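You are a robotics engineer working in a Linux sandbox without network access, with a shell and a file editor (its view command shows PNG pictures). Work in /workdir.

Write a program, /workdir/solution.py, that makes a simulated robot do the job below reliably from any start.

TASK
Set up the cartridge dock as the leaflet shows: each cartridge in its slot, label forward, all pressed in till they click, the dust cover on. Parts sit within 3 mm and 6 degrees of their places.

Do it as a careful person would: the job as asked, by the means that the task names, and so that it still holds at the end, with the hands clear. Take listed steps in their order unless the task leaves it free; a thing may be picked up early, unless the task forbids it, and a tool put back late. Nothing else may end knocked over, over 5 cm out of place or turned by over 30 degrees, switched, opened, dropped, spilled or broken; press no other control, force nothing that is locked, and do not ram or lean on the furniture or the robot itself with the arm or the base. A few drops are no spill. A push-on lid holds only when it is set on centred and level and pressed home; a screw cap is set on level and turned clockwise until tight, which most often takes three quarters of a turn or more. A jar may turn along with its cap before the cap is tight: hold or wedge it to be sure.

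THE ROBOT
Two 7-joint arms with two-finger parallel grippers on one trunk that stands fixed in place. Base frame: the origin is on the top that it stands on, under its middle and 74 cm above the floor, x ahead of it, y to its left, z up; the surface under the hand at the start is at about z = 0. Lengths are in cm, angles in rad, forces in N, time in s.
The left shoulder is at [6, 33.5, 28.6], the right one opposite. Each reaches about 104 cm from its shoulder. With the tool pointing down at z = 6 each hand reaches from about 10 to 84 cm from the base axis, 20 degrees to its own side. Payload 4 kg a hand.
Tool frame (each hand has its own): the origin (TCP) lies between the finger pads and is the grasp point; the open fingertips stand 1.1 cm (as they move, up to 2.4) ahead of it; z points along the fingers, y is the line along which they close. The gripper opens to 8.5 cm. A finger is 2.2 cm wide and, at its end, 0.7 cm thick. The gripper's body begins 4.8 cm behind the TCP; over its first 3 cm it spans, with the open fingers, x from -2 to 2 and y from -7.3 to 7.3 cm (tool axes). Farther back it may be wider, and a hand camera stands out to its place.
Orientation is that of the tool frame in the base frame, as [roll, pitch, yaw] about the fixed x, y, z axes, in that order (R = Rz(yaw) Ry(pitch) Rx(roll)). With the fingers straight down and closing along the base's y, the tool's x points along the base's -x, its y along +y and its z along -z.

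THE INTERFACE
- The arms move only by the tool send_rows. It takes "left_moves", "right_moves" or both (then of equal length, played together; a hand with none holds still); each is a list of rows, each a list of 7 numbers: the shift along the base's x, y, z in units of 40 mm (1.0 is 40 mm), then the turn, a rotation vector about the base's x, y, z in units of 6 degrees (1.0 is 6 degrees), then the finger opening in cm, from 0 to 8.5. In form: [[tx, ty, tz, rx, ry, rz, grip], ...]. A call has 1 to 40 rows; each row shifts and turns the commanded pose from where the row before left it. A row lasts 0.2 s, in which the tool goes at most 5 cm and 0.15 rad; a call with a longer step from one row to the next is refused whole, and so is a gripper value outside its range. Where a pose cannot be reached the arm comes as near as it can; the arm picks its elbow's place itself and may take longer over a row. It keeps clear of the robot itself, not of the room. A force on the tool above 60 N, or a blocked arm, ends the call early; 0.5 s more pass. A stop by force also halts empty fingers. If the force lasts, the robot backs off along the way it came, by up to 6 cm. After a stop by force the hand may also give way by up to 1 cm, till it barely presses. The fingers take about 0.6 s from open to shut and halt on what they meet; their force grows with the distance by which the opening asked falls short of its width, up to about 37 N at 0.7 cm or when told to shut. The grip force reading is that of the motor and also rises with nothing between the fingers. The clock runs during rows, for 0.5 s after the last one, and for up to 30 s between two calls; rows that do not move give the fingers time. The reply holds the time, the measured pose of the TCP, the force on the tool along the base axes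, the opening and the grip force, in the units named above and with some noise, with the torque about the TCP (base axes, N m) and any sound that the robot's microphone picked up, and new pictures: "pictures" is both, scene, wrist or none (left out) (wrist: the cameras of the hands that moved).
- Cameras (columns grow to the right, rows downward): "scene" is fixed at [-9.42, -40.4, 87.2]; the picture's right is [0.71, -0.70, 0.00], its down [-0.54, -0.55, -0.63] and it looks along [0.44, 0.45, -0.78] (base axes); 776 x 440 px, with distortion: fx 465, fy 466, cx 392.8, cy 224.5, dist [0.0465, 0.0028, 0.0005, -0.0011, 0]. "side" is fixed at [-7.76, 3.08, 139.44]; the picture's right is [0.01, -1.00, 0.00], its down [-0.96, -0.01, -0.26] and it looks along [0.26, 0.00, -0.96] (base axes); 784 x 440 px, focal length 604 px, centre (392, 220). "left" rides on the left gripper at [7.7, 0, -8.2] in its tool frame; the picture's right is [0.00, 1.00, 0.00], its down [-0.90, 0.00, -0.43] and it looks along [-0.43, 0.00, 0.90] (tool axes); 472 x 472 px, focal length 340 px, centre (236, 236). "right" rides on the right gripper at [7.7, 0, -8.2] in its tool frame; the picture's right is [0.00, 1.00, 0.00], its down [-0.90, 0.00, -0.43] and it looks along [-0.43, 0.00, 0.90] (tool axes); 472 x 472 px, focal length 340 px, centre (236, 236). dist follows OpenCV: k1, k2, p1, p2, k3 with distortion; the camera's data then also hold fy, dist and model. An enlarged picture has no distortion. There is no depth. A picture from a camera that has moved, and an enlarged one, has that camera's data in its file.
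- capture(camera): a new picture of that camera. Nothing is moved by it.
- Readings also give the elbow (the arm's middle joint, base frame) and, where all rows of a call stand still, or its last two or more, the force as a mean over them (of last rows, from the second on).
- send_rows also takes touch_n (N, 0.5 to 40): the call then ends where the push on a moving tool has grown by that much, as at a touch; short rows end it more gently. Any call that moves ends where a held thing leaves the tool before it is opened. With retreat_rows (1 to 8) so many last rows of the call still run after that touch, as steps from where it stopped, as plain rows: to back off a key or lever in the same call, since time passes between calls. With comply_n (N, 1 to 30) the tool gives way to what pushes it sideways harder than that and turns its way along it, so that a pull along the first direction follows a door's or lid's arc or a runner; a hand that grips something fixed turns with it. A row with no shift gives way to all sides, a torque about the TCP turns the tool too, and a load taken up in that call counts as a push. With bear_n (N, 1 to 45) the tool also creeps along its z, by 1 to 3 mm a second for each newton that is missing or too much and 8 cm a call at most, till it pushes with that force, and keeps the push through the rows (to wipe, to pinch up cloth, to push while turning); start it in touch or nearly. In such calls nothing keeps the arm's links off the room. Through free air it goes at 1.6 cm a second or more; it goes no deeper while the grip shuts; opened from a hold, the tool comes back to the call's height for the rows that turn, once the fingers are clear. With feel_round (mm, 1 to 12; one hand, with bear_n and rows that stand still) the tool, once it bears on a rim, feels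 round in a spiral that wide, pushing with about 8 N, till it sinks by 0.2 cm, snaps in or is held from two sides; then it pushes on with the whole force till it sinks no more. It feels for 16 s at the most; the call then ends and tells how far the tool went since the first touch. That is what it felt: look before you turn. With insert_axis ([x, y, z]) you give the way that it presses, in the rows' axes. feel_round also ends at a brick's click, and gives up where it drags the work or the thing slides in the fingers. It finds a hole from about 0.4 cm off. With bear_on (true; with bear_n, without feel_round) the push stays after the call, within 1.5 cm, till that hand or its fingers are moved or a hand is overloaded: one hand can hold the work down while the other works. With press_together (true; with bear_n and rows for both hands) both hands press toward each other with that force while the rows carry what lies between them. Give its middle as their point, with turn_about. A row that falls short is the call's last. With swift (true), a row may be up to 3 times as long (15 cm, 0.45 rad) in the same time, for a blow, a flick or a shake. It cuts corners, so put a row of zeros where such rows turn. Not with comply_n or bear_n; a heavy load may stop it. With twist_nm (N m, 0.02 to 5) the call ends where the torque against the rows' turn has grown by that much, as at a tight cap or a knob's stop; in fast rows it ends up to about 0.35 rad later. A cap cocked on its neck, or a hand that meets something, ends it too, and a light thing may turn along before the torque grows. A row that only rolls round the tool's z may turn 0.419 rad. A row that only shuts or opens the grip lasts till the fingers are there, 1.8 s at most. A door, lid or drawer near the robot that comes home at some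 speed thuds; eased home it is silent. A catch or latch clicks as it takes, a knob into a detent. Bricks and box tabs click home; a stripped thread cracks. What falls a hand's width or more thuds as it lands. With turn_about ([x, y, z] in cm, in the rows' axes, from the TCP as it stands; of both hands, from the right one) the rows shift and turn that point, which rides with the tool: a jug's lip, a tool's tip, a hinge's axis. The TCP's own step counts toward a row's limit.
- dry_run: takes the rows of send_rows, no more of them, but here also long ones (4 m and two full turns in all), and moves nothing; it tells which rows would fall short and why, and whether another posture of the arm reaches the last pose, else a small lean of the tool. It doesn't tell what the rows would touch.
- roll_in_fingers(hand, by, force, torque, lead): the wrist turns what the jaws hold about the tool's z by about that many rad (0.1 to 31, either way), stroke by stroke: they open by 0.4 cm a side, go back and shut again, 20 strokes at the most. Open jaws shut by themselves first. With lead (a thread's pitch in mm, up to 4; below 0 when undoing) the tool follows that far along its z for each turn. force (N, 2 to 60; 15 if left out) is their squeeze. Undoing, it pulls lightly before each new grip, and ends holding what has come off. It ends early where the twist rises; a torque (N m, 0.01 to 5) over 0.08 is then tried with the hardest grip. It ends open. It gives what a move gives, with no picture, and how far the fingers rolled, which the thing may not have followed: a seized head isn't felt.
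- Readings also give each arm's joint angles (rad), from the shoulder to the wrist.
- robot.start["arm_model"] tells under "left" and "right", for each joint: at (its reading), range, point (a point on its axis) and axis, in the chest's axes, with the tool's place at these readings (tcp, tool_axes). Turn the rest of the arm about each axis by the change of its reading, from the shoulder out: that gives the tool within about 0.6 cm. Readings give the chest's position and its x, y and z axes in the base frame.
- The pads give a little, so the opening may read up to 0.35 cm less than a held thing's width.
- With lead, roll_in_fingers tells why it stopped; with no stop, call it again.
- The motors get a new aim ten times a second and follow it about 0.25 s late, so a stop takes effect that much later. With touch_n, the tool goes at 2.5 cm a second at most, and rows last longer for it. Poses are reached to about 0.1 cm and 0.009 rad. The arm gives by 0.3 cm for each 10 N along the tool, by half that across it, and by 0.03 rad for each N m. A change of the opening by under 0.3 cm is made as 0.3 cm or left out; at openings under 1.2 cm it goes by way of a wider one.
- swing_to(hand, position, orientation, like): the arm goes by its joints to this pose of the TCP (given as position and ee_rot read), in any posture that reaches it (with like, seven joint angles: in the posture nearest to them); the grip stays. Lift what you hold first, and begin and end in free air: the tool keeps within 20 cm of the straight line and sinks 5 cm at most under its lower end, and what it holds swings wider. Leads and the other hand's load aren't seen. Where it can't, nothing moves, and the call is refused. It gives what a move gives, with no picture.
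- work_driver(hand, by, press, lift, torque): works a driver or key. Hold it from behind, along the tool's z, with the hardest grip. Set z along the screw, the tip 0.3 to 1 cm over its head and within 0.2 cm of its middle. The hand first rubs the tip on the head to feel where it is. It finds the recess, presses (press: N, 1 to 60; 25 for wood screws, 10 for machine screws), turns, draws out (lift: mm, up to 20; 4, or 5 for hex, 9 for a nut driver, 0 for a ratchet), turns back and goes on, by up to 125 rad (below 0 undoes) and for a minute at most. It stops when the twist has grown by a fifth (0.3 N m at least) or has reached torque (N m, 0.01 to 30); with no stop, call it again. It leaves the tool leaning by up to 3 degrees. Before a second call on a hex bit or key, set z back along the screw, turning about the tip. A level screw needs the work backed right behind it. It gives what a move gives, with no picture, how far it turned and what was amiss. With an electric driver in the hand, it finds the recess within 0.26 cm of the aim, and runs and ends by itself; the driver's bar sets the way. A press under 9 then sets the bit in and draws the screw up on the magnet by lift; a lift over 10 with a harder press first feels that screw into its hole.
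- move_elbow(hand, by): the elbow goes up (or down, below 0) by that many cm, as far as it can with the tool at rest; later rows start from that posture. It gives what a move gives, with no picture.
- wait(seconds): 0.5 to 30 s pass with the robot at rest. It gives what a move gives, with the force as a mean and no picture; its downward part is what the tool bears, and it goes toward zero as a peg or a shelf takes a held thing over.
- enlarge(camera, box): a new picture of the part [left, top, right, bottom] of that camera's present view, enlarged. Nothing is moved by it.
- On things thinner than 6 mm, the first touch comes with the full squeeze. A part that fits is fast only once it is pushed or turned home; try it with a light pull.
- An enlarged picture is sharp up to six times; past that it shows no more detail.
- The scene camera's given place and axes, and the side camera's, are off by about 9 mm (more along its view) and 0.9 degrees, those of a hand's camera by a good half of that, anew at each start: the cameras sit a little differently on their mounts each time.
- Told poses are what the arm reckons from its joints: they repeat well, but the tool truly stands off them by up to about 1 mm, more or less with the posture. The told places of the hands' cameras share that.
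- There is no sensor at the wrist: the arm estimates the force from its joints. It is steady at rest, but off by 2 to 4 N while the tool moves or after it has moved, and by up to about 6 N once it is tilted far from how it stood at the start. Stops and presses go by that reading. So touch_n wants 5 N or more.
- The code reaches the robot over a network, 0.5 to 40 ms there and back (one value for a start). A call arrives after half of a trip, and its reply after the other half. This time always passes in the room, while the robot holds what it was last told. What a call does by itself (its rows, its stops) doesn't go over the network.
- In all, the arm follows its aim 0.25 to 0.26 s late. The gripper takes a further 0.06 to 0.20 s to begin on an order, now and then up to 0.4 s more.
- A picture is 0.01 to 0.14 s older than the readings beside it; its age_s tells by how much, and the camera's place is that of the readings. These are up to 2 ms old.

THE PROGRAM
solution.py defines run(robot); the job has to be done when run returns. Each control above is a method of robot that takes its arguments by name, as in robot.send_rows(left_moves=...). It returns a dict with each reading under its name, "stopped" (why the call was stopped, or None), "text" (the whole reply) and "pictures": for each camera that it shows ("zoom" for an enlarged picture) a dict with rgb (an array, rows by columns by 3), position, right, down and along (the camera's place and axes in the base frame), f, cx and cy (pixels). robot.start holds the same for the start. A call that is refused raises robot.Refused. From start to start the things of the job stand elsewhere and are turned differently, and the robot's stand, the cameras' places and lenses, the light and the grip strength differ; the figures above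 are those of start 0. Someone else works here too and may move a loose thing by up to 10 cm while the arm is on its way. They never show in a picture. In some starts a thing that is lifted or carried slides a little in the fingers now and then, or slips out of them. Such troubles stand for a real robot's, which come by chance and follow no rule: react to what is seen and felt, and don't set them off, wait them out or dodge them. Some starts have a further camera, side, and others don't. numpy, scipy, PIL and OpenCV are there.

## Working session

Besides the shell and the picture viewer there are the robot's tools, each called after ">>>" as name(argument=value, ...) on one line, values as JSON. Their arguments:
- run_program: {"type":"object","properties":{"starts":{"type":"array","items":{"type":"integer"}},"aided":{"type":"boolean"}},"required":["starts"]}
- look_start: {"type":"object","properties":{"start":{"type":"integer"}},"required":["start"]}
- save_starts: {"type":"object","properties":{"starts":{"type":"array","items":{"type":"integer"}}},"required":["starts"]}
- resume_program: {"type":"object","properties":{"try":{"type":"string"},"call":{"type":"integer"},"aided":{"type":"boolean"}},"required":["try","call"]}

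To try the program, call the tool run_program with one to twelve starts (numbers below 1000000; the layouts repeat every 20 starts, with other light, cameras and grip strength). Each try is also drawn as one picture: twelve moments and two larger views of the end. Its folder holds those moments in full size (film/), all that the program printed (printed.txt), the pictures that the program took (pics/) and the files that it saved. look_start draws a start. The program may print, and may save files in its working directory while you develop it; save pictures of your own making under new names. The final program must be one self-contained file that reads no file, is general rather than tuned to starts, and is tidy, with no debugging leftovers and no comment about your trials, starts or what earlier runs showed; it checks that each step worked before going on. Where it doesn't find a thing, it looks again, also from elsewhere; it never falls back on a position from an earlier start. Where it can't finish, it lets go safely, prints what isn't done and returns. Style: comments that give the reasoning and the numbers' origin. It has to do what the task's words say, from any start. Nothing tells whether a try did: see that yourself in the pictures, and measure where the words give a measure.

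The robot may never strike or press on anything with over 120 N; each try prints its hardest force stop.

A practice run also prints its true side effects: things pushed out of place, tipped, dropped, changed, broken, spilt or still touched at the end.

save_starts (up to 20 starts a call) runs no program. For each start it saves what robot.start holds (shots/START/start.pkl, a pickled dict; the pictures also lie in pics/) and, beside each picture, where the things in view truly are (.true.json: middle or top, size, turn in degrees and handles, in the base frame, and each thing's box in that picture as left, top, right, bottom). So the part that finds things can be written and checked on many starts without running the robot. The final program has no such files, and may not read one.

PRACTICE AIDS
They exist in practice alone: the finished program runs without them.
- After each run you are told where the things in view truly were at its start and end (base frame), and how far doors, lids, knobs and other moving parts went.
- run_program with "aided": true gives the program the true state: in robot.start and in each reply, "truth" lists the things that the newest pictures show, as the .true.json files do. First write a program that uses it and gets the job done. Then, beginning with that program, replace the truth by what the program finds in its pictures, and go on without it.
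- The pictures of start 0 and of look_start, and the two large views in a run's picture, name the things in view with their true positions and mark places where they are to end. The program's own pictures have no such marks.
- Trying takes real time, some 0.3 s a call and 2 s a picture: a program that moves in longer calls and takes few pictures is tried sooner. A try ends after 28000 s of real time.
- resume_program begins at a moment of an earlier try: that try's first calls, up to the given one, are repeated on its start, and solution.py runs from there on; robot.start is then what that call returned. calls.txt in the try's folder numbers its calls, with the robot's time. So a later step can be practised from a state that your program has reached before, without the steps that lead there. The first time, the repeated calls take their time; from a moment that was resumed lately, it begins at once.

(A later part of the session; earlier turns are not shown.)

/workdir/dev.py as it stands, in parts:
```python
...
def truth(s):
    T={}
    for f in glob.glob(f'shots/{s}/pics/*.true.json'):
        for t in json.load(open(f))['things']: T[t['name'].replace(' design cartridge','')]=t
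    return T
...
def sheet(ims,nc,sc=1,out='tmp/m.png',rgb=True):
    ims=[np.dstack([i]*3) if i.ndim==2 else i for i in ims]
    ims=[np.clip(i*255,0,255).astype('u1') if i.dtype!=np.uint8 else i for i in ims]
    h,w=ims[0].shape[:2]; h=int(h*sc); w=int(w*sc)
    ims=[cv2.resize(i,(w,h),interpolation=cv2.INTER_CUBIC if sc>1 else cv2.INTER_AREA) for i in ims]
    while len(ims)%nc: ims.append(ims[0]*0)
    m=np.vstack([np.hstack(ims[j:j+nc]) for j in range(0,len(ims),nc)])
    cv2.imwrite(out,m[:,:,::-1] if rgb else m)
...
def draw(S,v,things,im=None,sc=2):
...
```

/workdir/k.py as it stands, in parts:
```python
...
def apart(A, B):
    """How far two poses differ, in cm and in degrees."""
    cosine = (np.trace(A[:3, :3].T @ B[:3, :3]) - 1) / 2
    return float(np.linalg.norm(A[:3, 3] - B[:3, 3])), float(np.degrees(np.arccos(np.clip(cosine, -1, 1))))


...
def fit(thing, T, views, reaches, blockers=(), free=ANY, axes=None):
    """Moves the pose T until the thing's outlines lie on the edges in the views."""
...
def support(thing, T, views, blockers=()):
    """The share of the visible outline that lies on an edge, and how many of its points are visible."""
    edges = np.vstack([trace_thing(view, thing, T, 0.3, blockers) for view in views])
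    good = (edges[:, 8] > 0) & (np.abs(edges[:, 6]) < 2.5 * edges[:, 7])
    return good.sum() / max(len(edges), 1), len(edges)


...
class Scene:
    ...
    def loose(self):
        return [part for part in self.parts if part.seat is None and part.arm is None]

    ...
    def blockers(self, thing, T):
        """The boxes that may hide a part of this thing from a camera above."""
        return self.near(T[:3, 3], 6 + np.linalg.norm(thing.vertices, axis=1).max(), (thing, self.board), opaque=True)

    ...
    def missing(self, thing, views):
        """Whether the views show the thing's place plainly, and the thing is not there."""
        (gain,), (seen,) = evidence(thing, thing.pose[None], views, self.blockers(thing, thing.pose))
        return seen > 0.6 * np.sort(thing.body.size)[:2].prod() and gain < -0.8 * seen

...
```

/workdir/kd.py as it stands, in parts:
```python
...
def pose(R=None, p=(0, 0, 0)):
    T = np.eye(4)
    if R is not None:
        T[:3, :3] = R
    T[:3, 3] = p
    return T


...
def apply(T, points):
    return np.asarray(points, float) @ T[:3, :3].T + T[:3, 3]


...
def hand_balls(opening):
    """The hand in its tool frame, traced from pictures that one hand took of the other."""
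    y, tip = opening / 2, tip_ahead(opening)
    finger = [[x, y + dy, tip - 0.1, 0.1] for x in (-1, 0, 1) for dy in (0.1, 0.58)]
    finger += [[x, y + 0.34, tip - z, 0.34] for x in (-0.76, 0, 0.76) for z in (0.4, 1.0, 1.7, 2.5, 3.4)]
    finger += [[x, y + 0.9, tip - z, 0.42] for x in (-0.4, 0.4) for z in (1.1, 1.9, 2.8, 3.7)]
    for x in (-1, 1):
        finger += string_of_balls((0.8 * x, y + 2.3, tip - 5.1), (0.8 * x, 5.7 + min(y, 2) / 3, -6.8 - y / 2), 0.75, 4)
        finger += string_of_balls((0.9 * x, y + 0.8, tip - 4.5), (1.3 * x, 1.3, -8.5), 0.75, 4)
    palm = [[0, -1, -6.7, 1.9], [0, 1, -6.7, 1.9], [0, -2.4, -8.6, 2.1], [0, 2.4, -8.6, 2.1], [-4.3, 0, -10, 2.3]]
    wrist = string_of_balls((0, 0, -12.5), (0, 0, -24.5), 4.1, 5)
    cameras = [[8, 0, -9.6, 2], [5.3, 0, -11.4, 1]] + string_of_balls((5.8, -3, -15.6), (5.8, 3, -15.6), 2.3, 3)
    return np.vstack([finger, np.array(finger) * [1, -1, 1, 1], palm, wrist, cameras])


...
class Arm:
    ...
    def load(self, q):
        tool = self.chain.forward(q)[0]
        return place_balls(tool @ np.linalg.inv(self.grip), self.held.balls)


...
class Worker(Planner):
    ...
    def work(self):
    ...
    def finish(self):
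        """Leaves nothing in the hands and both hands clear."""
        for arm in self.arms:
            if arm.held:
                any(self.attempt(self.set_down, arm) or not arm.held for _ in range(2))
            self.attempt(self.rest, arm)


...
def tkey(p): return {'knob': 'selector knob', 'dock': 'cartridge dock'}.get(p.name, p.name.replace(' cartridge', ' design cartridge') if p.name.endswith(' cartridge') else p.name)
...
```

```bash
cd /workdir && grep -v "confirm ->" runs/013_start21/log.txt | head -130 | cut -c1-420
```

```text
   0    0.0 c   0  get_bearings
   0    0.0 c   0    survey
  49   77.1 c  12  dock err [-0.04, -0.02] yaw -0.0/-90.0 [[0.05, -0.03, 0.0], [-0.05, 0.03, 0.0]] 7 unfound ['red cartridge'] leaflet True
  49   77.1 c  12  locate purple cartridge
  61  107.5 c  15  locate -> true [18.0, -6.5, 1.7] t90 err [-0.03, -0.01, -0.02] t-0.5 y-0.0
  61  107.5 c  15  locate red cartridge
  83  143.6 c  18  locate -> true [13.8, 15.5, 1.1] t76 err [0.01, -0.07, 0.08] t-1.2 y-0.3
  83  143.6 c  18  take left purple cartridge w5.6 play1.2 tilt1 area0.71
  93  158.6 c  19     gap 5.59 force [ 0.1 -1.2  0.4]
  97  162.5 c  19  check_grip -> slid [0.27 1.59]  true [18.0, -6.5, 9.6] t90 err [0.09, -0.01, -0.15] t-0.2 y0.0 | dock err [-0.04, -0.02] yaw -0.0/-90.0
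  97  162.5 c  19  hand_over left
 101  171.9 c  19    check_grip -> slid [0.12 3.08]  true [38.0, -19.3, 15.6] t45 err [-0.05, -0.12, -0.11] t0.2 y1.1 | dock err [-0.04, -0.02] yaw -0.0/-90.0
 101  171.9 c  19    take right purple cartridge w4.2 play1.2 tilt45 area0.79
 103  178.7 c  19      posture differs [ 0.17 -0.01  0.17  0.   -0.02  0.    0.01]
 113  191.9 c  19       gap 4.23 force [-2.8 -2.5 -1.1]
 118  200.2 c  20    check_grip -> slid [0. 0.] same true [38.0, -19.3, 15.5] t45 err [-0.07, -0.15, 0.04] t0.1 y0.9 | dock err [-0.04, -0.02] yaw -0.0/-90.0
 118  200.2 c  20  insert right
 119  200.2 c  20    REFUSED swing_to was refused: it found no way there; nothing moved
 121  202.5 c  20    REFUSED swing_to was refused: it found no way there; nothing moved
 126  210.5 c  20    check_grip -> slid [0.98 4.11]  true [38.5, 10.8, 13.6] t0 err [0.42, 0.03, -0.62] t4.0 y1.1 | dock err [-0.04, -0.02] yaw -0.0/-90.0
 130  215.2 c  20    check_grip -> slid [0.08 0.83]  true [37.7, 10.9, 9.2] t4 err [0.4, 0.04, -0.59] t-3.2 y0.9 | dock err [-0.06, 0.0] yaw 0.0/-90.0
 131  216.6 c  20    press right
 132  223.1 c  20      !! send_rows stopped in row 2 (right hand): it sank and bears again, or is held from two sides; the commanded pose is now the measured one [] [([0.0, -0.0, 1.0], 6.76), ([-2.0, -1.0, 1.0], 4.23)]
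 132  223.1 c  20      FEEL ["right joints allow a turn about the tool's z of: [1.92, -4.887]", 'the right tool went since the first touch: [0.3, 0.01, -0.95]', 'stopped in row 2 (right hand): it sank and bears again, or is held from two sides; the commanded pose is now the measured one']
 132  223.1 c  20      SETBACK in press the purple cartridge did not go home: -0.1 cm proud true [38.1, 10.8, 6.2] t5 err [0.37, 0.03, -0.58] t-4.9 y1.0
 132  223.1 c  20    SETBACK in insert the purple cartridge did not go home: -0.1 cm proud true [38.1, 10.8, 6.2] t5 err [0.37, 0.03, -0.58] t-4.9 y1.0
 132  223.1 c  20  recover
 134  226.3 c  20  insert right
 137  228.3 c  20    check_grip -> slid [0.06 0.31]  true [37.9, 10.8, 14.2] t5 err [0.29, 0.01, -0.52] t-4.6 y1.1 | dock err [-0.06, 0.0] yaw 0.0/-90.0
 141  232.7 c  20    check_grip -> slid [0.04 0.3 ]  true [37.9, 10.6, 9.1] t5 err [0.41, 0.07, -0.51] t-4.7 y1.1 | dock err [-0.07, -0.04] yaw -0.1/-90.0
 142  234.0 c  20    press right
 143  240.3 c  20      !! send_rows stopped in row 2 (right hand): it sank and bears again, or is held from two sides; the commanded pose is now the measured one [] [([0.0, -0.0, 1.0], 6.76), ([-2.0, 1.0, 2.0], 4.23)]
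 143  240.3 c  20      FEEL ["right joints allow a turn about the tool's z of: [1.92, -4.887]", 'the right tool went since the first touch: [0.25, 0.0, -0.95]', 'stopped in row 2 (right hand): it sank and bears again, or is held from two sides; the commanded pose is now the measured one']
 145  243.4 c  20      let_go off dock [0.25 1.03]
 145  243.4 c  20  locate yellow cartridge
 155  255.0 c  21  locate -> true [28.2, -23.4, 1.7] t90 err [-0.05, -0.05, 0.0] t-0.7 y0.5
 155  255.0 c  22  take right yellow cartridge w4.2 play1.2 tilt14 area0.46
 165  268.8 c  22     gap 4.21 force [-1.6 -0.7  0.4]
 169  272.7 c  22  check_grip -> slid [0.22 1.02]  true [28.2, -23.5, 9.7] t90 err [0.02, 0.04, -0.23] t-1.9 y0.1 | dock err [-0.07, -0.04] yaw -0.1/-90.0
 169  272.7 c  22  hand_over right
 171  276.2 c  22    REFUSED swing_to was refused: it found no way there; nothing moved
 172  276.2 c  22    REFUSED swing_to was refused: it found no way there; nothing moved
 177  284.2 c  22    check_grip -> slid [0.06 0.21]  true [37.8, -20.6, 15.5] t48 err [-0.09, 0.25, -0.1] t-2.1 y-0.1 | dock err [-0.07, -0.04] yaw -0.1/-90.0
 177  284.2 c  22    take left yellow cartridge w1.6 play1.2 tilt46 area1.00
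 188  301.5 c  23       gap 1.63 force [-0.9  4.6  2. ]
 194  310.9 c  23    check_grip -> slid [0. 0.] same true [37.7, -20.5, 15.4] t46 err [0.03, 0.21, -0.07] t-0.4 y-2.0 | dock err [-0.07, -0.04] yaw -0.1/-90.0
 194  310.9 c  23  insert left
 198  317.6 c  23    check_grip -> slid [1.98 9.24]  true [38.4, 5.4, 13.6] t1 err [-0.24, 1.43, -1.3] t8.1 y-2.3 | dock err [-0.07, -0.04] yaw -0.1/-90.0
 198  317.6 c  23  set_down left
 202  324.1 c  23    check_grip -> slid [0. 0.] same true [33.5, 28.8, 13.2] t10 err [0.47, 1.19, -1.53] t-9.9 y-2.1 | dock err [-0.05, -0.05] yaw -0.1/-90.0
 206  332.4 c  23    let_go off dock [25.01 30.16]
 206  332.4 c  23  locate yellow cartridge
 216  349.6 c  25  locate -> true [30.8, 29.7, 1.7] t90 err [-0.07, -0.05, 0.05] t1.8 y-0.0
 217  359.1 c  27  take right yellow cartridge w4.2 play1.2 tilt17 area0.28
 230  380.1 c  27     gap 4.21 force [-0.3  0.1  0.5]
 234  384.0 c  27  check_grip -> slid [0.27 4.24]  true [30.8, 29.6, 9.7] t90 err [0.03, 0.03, -0.18] t-2.5 y-0.4 | dock err [-0.05, -0.05] yaw -0.1/-90.0
 234  384.0 c  28  hand_over right
 239  392.3 c  28    check_grip -> slid [0. 0.] same true [37.8, -20.5, 15.5] t47 err [-0.13, 0.1, -0.14] t-1.7 y-0.8 | dock err [-0.05, -0.05] yaw -0.1/-90.0
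 239  392.3 c  28    take left yellow cartridge w1.6 play1.2 tilt45 area1.00
 250  406.6 c  28       gap 1.68 force [-0.1  1.7  4.3]
 256  414.3 c  28    check_grip -> slid [2.68 3.75]  true [37.8, -20.4, 15.4] t45 err [-0.18, -1.29, -2.33] t3.3 y-5.3 | dock err [-0.05, -0.05] yaw -0.1/-90.0
 256  414.3 c  28  set_down left
 260  421.1 c  28    check_grip -> slid [0. 0.] same true [34.7, 29.1, 14.2] t4 err [-0.74, 0.9, -2.46] t-3.8 y-3.0 | dock err [-0.05, -0.05] yaw -0.1/-90.0
 264  429.3 c  28    let_go off dock [25.11 30.08]
 264  429.3 c  28  locate yellow cartridge
 284  459.8 c  33  locate -> true [31.0, 34.8, 3.0] t90 err [-0.08, -0.06, 0.04] t0.6 y4.2
 284  459.8 c  35  take left yellow cartridge w1.6 play1.2 tilt14 area1.00
 294  478.1 c  35     gap 1.61 force [-0.2 -1.   0.2]
 298  482.0 c  35  check_grip -> slid [1.6  8.49]  true [30.8, 34.7, 11.0] t90 err [0.39, -0.66, -1.2] t8.7 y87.1 | dock err [-0.05, -0.05] yaw -0.1/-90.0
 298  482.0 c  36  hand_over left
 300  488.2 c  36    REFUSED swing_to was refused: it found no way there; nothing moved
 304  496.4 c  36    check_grip -> slid [ 1.31 12.11]  true [37.5, -19.2, 16.8] t48 err [0.08, -0.13, -0.13] t-3.3 y0.9 | dock err [-0.05, -0.05] yaw -0.1/-90.0
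 304  496.4 c  36    take right yellow cartridge w1.6 play1.2 tilt45 area0.94
 314  509.3 c  36       gap 1.61 force [-0.6 -0.5 -0.3]
 320  521.1 c  36    check_grip -> slid [ 1.5  19.48]  true [37.4, -19.3, 16.8] t48 err [-0.46, 0.97, -0.41] t-22.6 y1.3 | dock err [-0.05, -0.05] yaw -0.1/-90.0
 320  521.1 c  36  set_down right
 323  524.2 c  36    check_grip -> slid [0. 0.] same true [38.6, -22.5, 12.5] t23 err [-0.62, 0.5, -0.88] t-22.9 y1.1 | dock err [-0.05, -0.05] yaw -0.1/-90.0
 327  532.7 c  36    let_go off dock [ 27.42 120.16]
 327  532.7 c  36  locate yellow cartridge
 337  545.5 c  38  locate -> true [37.5, -21.8, 3.7] t0 err [-0.0, 0.03, -0.05] t0.9 y0.5
 337  545.5 c  38  take right yellow cartridge w1.6 play1.2 tilt1 area1.00
 347  558.5 c  38     gap 1.61 force [-1.9  0.8 -1. ]
 351  562.4 c  38  check_grip -> slid [0.12 2.7 ]  true [37.5, -21.8, 11.7] t1 err [0.02, 0.06, -0.13] t1.6 y0.4 | dock err [-0.05, -0.05] yaw -0.1/-90.0
 351  562.4 c  38  insert right
 354  566.9 c  38    REFUSED swing_to was refused: it found no way there; nothing moved
 355  566.9 c  38    REFUSED swing_to was refused: it found no way there; nothing moved
 361  574.9 c  38    check_grip -> slid [0.09 2.71]  true [38.3, 5.3, 13.8] t3 err [-0.04, -0.03, -0.07] t-0.5 y-0.2 | dock err [-0.05, -0.05] yaw -0.1/-90.0
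 365  579.3 c  38    check_grip -> slid [0.04 0.02]  true [38.3, 5.3, 8.6] t5 err [-0.08, 0.04, -0.08] t-4.8 y-0.0 | dock err [-0.08, -0.08] yaw -0.1/-90.0
 366  580.6 c  38    press right
 367  587.2 c  38      !! send_rows stopped in row 2 (right hand): it sank and bears again, or is held from two sides; the commanded pose is now the measured one [] [([-0.0, -4.0, 0.0], 2.76), ([-1.0, -2.0, 2.0], 1.61)]
 367  587.2 c  38      FEEL ["right joints allow a turn about the tool's z of: [4.712, -2.094]", 'the right tool went since the first touch: [0.16, -0.28, -0.68]', 'stopped in row 2 (right hand): it sank and bears again, or is held from two sides; the commanded pose is now the measured one']
 367  587.2 c  38      SETBACK in press the yellow cartridge did not go home: 0.5 cm proud true [38.4, 5.1, 6.3] t7 err [-0.06, -0.02, -0.08] t-4.4 y0.1
 367  587.2 c  38    SETBACK in insert the yellow cartridge did not go home: 0.5 cm proud true [38.4, 5.1, 6.3] t7 err [-0.06, -0.02, -0.08] t-4.4 y0.1
 367  587.2 c  38  recover
 369  590.3 c  38  insert right
 372  592.2 c  39    check_grip -> slid [0.51 0.5 ]  true [38.3, 5.3, 13.2] t5 err [-0.05, -0.0, -0.04] t-4.8 y-0.1 | dock err [-0.08, -0.08] yaw -0.1/-90.0
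 376  596.7 c  39    check_grip -> slid [0.12 0.11]  true [38.3, 5.3, 8.6] t6 err [-0.08, 0.01, -0.16] t-5.7 y-0.0 | dock err [-0.06, -0.1] yaw -0.1/-90.0
 377  598.0 c  39    press right
 378  604.6 c  39      !! send_rows stopped in row 2 (right hand): it sank and bears again, or is held from two sides; the commanded pose is now the measured one [] [([-0.0, -4.0, 0.0], 2.76), ([-3.0, -0.0, 1.0], 1.61)]
 378  604.6 c  39      FEEL ["right joints allow a turn about the tool's z of: [4.712, -2.094]", 'the right tool went since the first touch: [0.2, -0.28, -0.69]', 'stopped in row 2 (right hand): it sank and bears again, or is held from two sides; the commanded pose is now the measured one']
 378  604.6 c  39      SETBACK in press the yellow cartridge did not go home: 0.4 cm proud true [38.4, 5.1, 6.3] t7 err [-0.04, 0.02, -0.17] t-4.7 y-0.1
 378  604.6 c  39    SETBACK in insert the yellow cartridge did not go home: 0.4 cm proud true [38.4, 5.1, 6.3] t7 err [-0.04, 0.02, -0.17] t-4.7 y-0.1
 378  604.6 c  39  recover
 380  607.6 c  39  set_down right
 383  611.0 c  39    check_grip -> slid [0. 0.] same true [38.1, -22.0, 11.8] t6 err [-0.08, -0.01, -0.13] t-5.9 y-0.1 | dock err [-0.06, -0.1] yaw -0.1/-90.0
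 387  620.0 c  39    let_go off dock [27.31 29.52]
 387  620.0 c  39  locate yellow cartridge
 397  633.3 c  40  locate -> true [38.2, -21.8, 3.7] t0 err [-0.1, -0.01, -0.02] t0.6 y-0.4
 397  633.3 c  41  take right yellow cartridge w1.6 play1.2 tilt1 area1.00
 407  648.2 c  41     gap 1.61 force [-0.7  0.7  0.8]
 411  652.1 c  41  check_grip -> slid [0.24 1.22]  true [38.2, -21.8, 11.8] t0 err [-0.16, -0.11, -0.21] t1.7 y0.0 | dock err [-0.06, -0.1] yaw -0.1/-90.0
 411  652.1 c  41  insert right
 414  656.3 c  41    check_grip -> slid [0.05 3.67]  true [38.3, 5.4, 13.9] t2 err [-0.08, -0.12, -0.19] t1.7 y0.1 | dock err [-0.06, -0.1] yaw -0.1/-90.0
 418  661.0 c  41    check_grip -> slid [0.06 0.08]  true [38.3, 5.5, 8.7] t5 err [-0.04, -0.08, -0.14] t-5.0 y-0.1 | dock err [-0.03, -0.08] yaw -0.2/-90.0
 419  662.3 c  41    press right
 420  668.6 c  41      !! send_rows stopped in row 2 (right hand): it sank and bears again, or is held from two sides; the commanded pose is now the measured one [] [([-0.0, -4.0, 0.0], 2.76), ([-1.0, -0.0, 1.0], 1.61)]
 420  668.6 c  41      FEEL ["right joints allow a turn about the tool's z of: [1.396, -5.411]", 'the right tool went since the first touch: [0.03, 0.18, -0.55]', 'stopped in row 2 (right hand): it sank and bears again, or is held from two sides; the commanded pose is now the measured one']
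 420  668.6 c  41      SETBACK in press the yellow cartridge did not go home: 0.4 cm proud true [38.4, 5.6, 6.3] t6 err [-0.11, -0.06, -0.18] t-4.9 y-0.1
 420  668.6 c  41    SETBACK in insert the yellow cartridge did not go home: 0.4 cm proud true [38.4, 5.6, 6.3] t6 err [-0.11, -0.06, -0.18] t-4.9 y-0.1
 420  668.6 c  41  recover
 422  671.9 c  41  insert right
 425  673.7 c  41    check_grip -> slid [0.09 6.13]  true [38.4, 5.4, 13.9] t5 err [-0.09, -0.08, -0.17] t1.1 y-0.2 | dock err [-0.03, -0.08] yaw -0.2/-90.0
 429  678.5 c  41    check_grip -> slid [0.01 0.1 ]  true [38.3, 5.4, 8.7] t1 err [-0.05, -0.08, -0.08] t-0.8 y-0.1 | dock err [-0.04, -0.06] yaw -0.1/-90.0
 430  680.0 c  41    press right
 431  685.2 c  41      !! send_rows stopped in row 2 (right hand): it sank and bears again, or is held from two sides; the commanded pose is now the measured one ['heard: snap'] [([0.0, -4.0, 0.0], 2.76), ([-2.0, -2.0, 2.0], 1.61)]
 431  685.2 c  41      FEEL ["right joints allow a turn about the tool's z of: [1.571, -5.411]", 'the right tool went since the first touch: [0.05, 0.0, -1.26]', 'heard: snap', 'stopped in row 2 (right hand): it sank and bears again, or is held from two sides; the commanded pose is now the measured one']
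 433  688.2 c  41      let_go off dock [0.16 0.89]
 433  688.2 c  41  locate green cartridge
 440  703.6 c  42    posture differs [-0.15  0.   -0.15 -0.    0.01 -0.   -0.01]
 446  711.6 c  43  locate -> true [27.2, 25.0, 3.7] t0 err [-0.05, -0.03, 0.03] t0.4 y-0.1
```

```bash
cd /workdir && cat > rp.py <<'E'
from dev import *
import kd as S, io, sys
class Stop(BaseException): pass
class Replay:
    class Refused(Exception): pass
    def __init__(s,run,upto=None):
        s.start,s.tape=pickle.load(open(f'runs/{run}/tape.pkl','rb')); s.i=0; s.upto=upto
    def __getattr__(s,name):
        def f(**k):
            if s.i>=len(s.tape) or s.i==s.upto: raise Stop()
            n,k0,o=s.tape[s.i]; s.i+=1
            if n!=name: print('diverged at',s.i,n,name); raise Stop()
            if isinstance(o,str): raise s.Refused(o)
            return dict(o,pictures={n:dict(p,rgb=cv2.imdecode(p['rgb'],1)) for n,p in o['pictures'].items()})
        return f
def replay(run,upto=None,cls=None,out=None):
    cls=cls or S.Dbg; cls.out=out or io.StringIO(); w=cls(Replay(run,upto))
    try: w.work(); w.finish()
    except Stop: pass
    return w
E
cat > g1.py <<'E'
from rp import *
import copy
rec=[]
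class D(S.Dbg):
    def check_grip(s,arm,view):
        p=arm.held; g0=arm.grip.copy(); P0=p.pose.copy(); super().check_grip(arm,view)
        t=s.truth[S.tkey(p)]
        im=cv2.resize(view.rgb,None,fx=1,fy=1); im=draw(S,view,[(p,p.pose)],sc=1)
        cv2.putText(im,f'{s.n} w{arm.pinch.width:.1f} '+str(np.round(S.apply(p.pose,p.middle)-t['centre'],1).tolist()),(90,150),0,.5,(255,255,255),1)
        rec.append(im[130:,86:386])
w=replay('013_start21',440,D)
sheet(rec[:18],6,1)
E
OMP_NUM_THREADS=1 python g1.py
```

```text
Setback: the purple cartridge did not go home: -0.1 cm proud.
Setback: the yellow cartridge did not go home: 0.5 cm proud.
Setback: the yellow cartridge did not go home: 0.4 cm proud.
Setback: the yellow cartridge did not go home: 0.4 cm proud.
```

View /workdir/tmp/m.png

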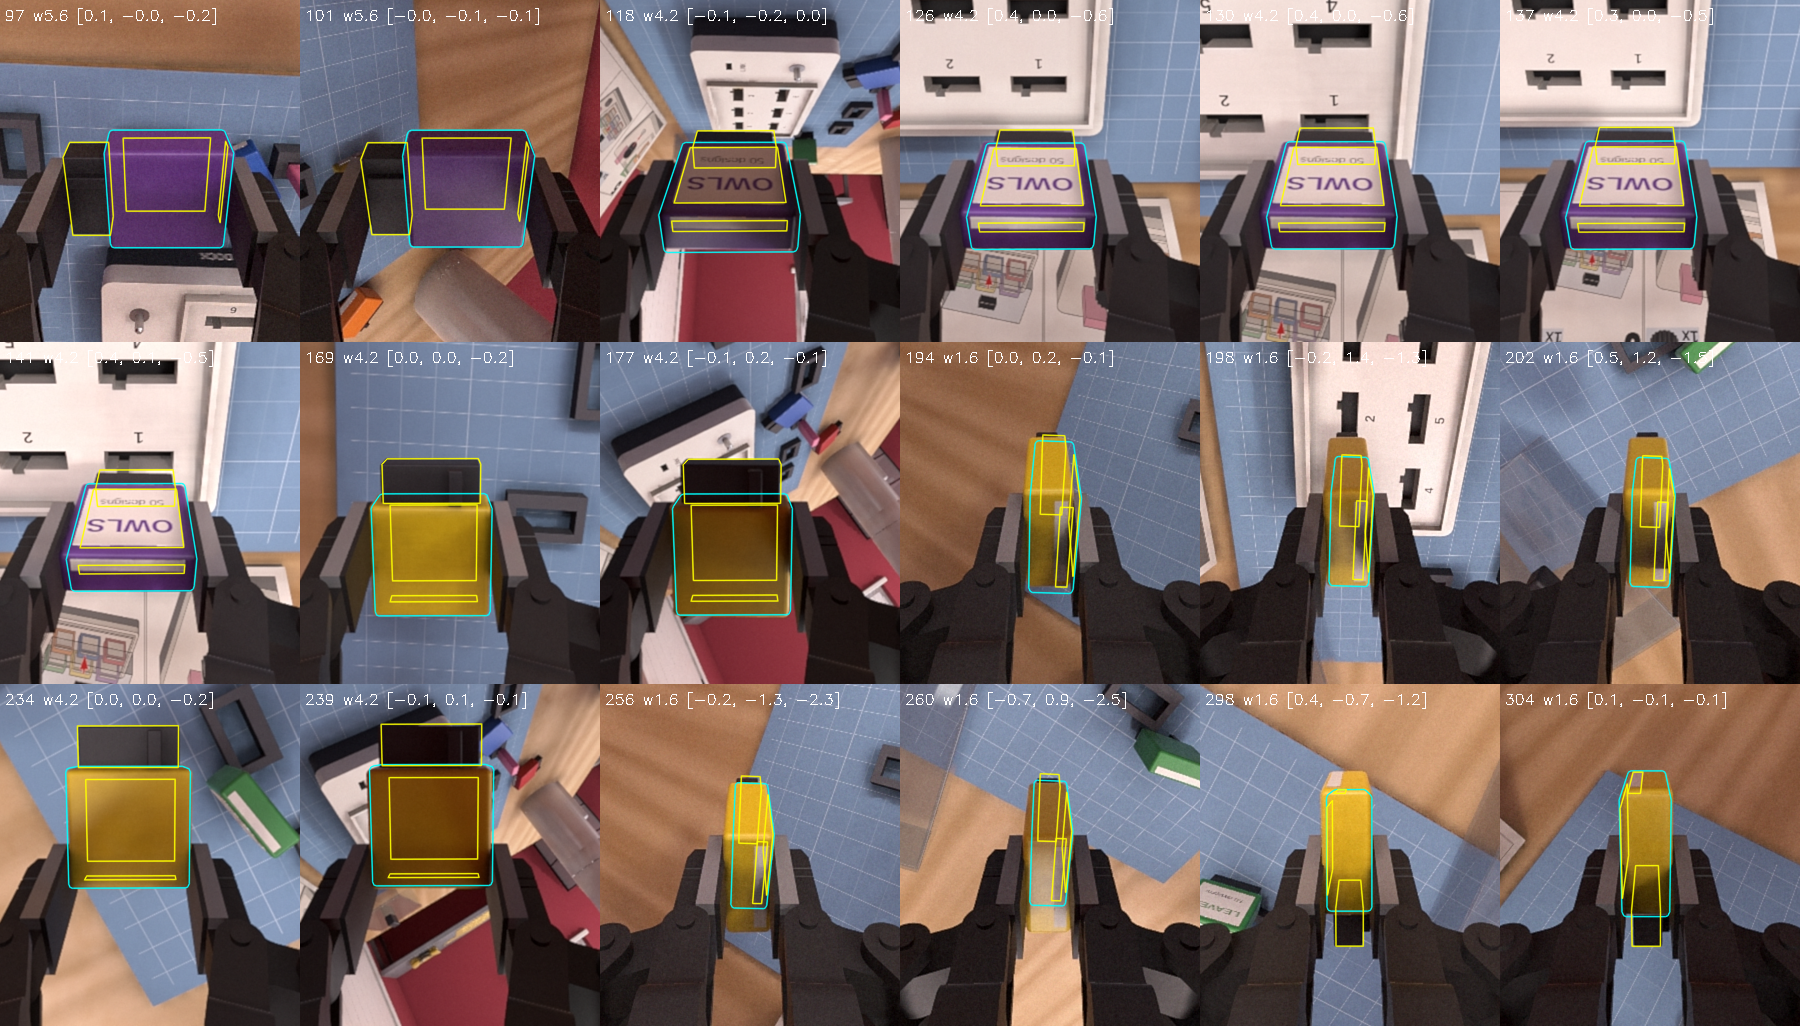

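```bash
cd /workdir && grep -n "blue" runs/013_start21/log.txt | head -24 | cut -c1-260; cat > g2.py <<'E'
from rp import *
rec=[]
class D(S.Dbg):
    def confirm(s,p,view):
        try: super().confirm(p,view)
        except S.Setback:
            bl=s.scene.blockers(p,p.pose); al=S.fit(p,p.pose,[view],(0.5,0.3,0.2),bl,free=(0,1,5))
            print(s.n,p.name,S.apart(al,p.pose),S.support(p,al,[view],bl),[o.name for o in s.scene.loose() if o.pose is not None and s.scene.missing(o,[view])])
            rec.append(draw(S,view,[(p,p.pose),(p,al)],sc=1.3)); raise
w=replay(sys.argv[1],int(sys.argv[2]),D)
sheet(rec[:3],3,1)
E
OMP_NUM_THREADS=1 python g2.py 013_start21 600 | grep -v Setback
```

```text
184: 537  872.2 c  50  locate blue cartridge
186: 550  895.0 c  53  take right blue cartridge w5.6 play1.2 tilt1 area0.50
193: 568  922.0 c  54    take left blue cartridge w1.6 play1.2 tilt45 area1.00
194: 572  928.3 c  54        SETBACK in confirm the blue cartridge is not where it was true [38.1, -20.8, 15.6] t47 err [-0.28, 0.31, -0.18] t0.1 y1.3
195: 572  928.3 c  54      SETBACK in take the blue cartridge is not where it was true [38.1, -20.8, 15.6] t47 err [-0.28, 0.31, -0.18] t0.1 y1.3
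196: 572  928.3 c  54    SETBACK in hand_over the blue cartridge is not where it was true [38.1, -20.8, 15.6] t47 err [-0.28, 0.31, -0.18] t0.1 y1.3
200: 579  938.2 c  55    take left blue cartridge w1.6 play1.2 tilt45 area1.00
201: 583  944.4 c  55        SETBACK in confirm the blue cartridge is not where it was true [38.1, -20.8, 15.6] t47 err [-0.28, 0.31, -0.18] t0.2 y1.2
202: 583  944.4 c  55      SETBACK in take the blue cartridge is not where it was true [38.1, -20.8, 15.6] t47 err [-0.28, 0.31, -0.18] t0.2 y1.2
203: 583  944.4 c  55    SETBACK in hand_over the blue cartridge is not where it was true [38.1, -20.8, 15.6] t47 err [-0.28, 0.31, -0.18] t0.2 y1.2
207: 590  953.9 c  55    take left blue cartridge w1.6 play1.2 tilt45 area1.00
208: 594  960.1 c  55        SETBACK in confirm the blue cartridge is not where it was true [38.1, -20.8, 15.6] t47 err [-0.28, 0.31, -0.18] t0.2 y1.2
209: 594  960.1 c  55      SETBACK in take the blue cartridge is not where it was true [38.1, -20.8, 15.6] t47 err [-0.28, 0.31, -0.18] t0.2 y1.2
210: 594  960.1 c  55    SETBACK in hand_over the blue cartridge is not where it was true [38.1, -20.8, 15.6] t47 err [-0.28, 0.31, -0.18] t0.2 y1.2
214: 601  969.6 c  55    take left blue cartridge w1.6 play1.2 tilt45 area1.00
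215: 605  975.8 c  56        SETBACK in confirm the blue cartridge is not where it was true [38.1, -20.8, 15.6] t47 err [-0.28, 0.31, -0.18] t0.2 y1.2
216: 605  975.8 c  56      SETBACK in take the blue cartridge is not where it was true [38.1, -20.8, 15.6] t47 err [-0.28, 0.31, -0.18] t0.2 y1.2
217: 605  975.8 c  56    SETBACK in hand_over the blue cartridge is not where it was true [38.1, -20.8, 15.6] t47 err [-0.28, 0.31, -0.18] t0.2 y1.2
221: 612  985.4 c  56    take left blue cartridge w1.6 play1.2 tilt45 area1.00
222: 616  991.7 c  56        SETBACK in confirm the blue cartridge is not where it was true [38.1, -20.8, 15.6] t47 err [-0.28, 0.31, -0.18] t0.2 y1.2
223: 616  991.7 c  56      SETBACK in take the blue cartridge is not where it was true [38.1, -20.8, 15.6] t47 err [-0.28, 0.31, -0.18] t0.2 y1.2
224: 616  991.7 c  56    SETBACK in hand_over the blue cartridge is not where it was true [38.1, -20.8, 15.6] t47 err [-0.28, 0.31, -0.18] t0.2 y1.2
228: 623 1001.3 c  56    take left blue cartridge w1.6 play1.2 tilt45 area1.00
229: 627 1007.5 c  56        SETBACK in confirm the blue cartridge is not where it was true [38.1, -20.8, 15.6] t47 err [-0.28, 0.3, -0.18] t0.2 y1.2
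572 blue cartridge (0.577611946377121, 0.9759144543823544) (np.float64(0.6875), 48) []
583 blue cartridge (0.6135498233344217, 1.3364741401472475) (np.float64(0.6888888888888889), 45) []
594 blue cartridge (0.6005033534289005, 1.5968472451495024) (np.float64(0.6170212765957447), 47) []
```

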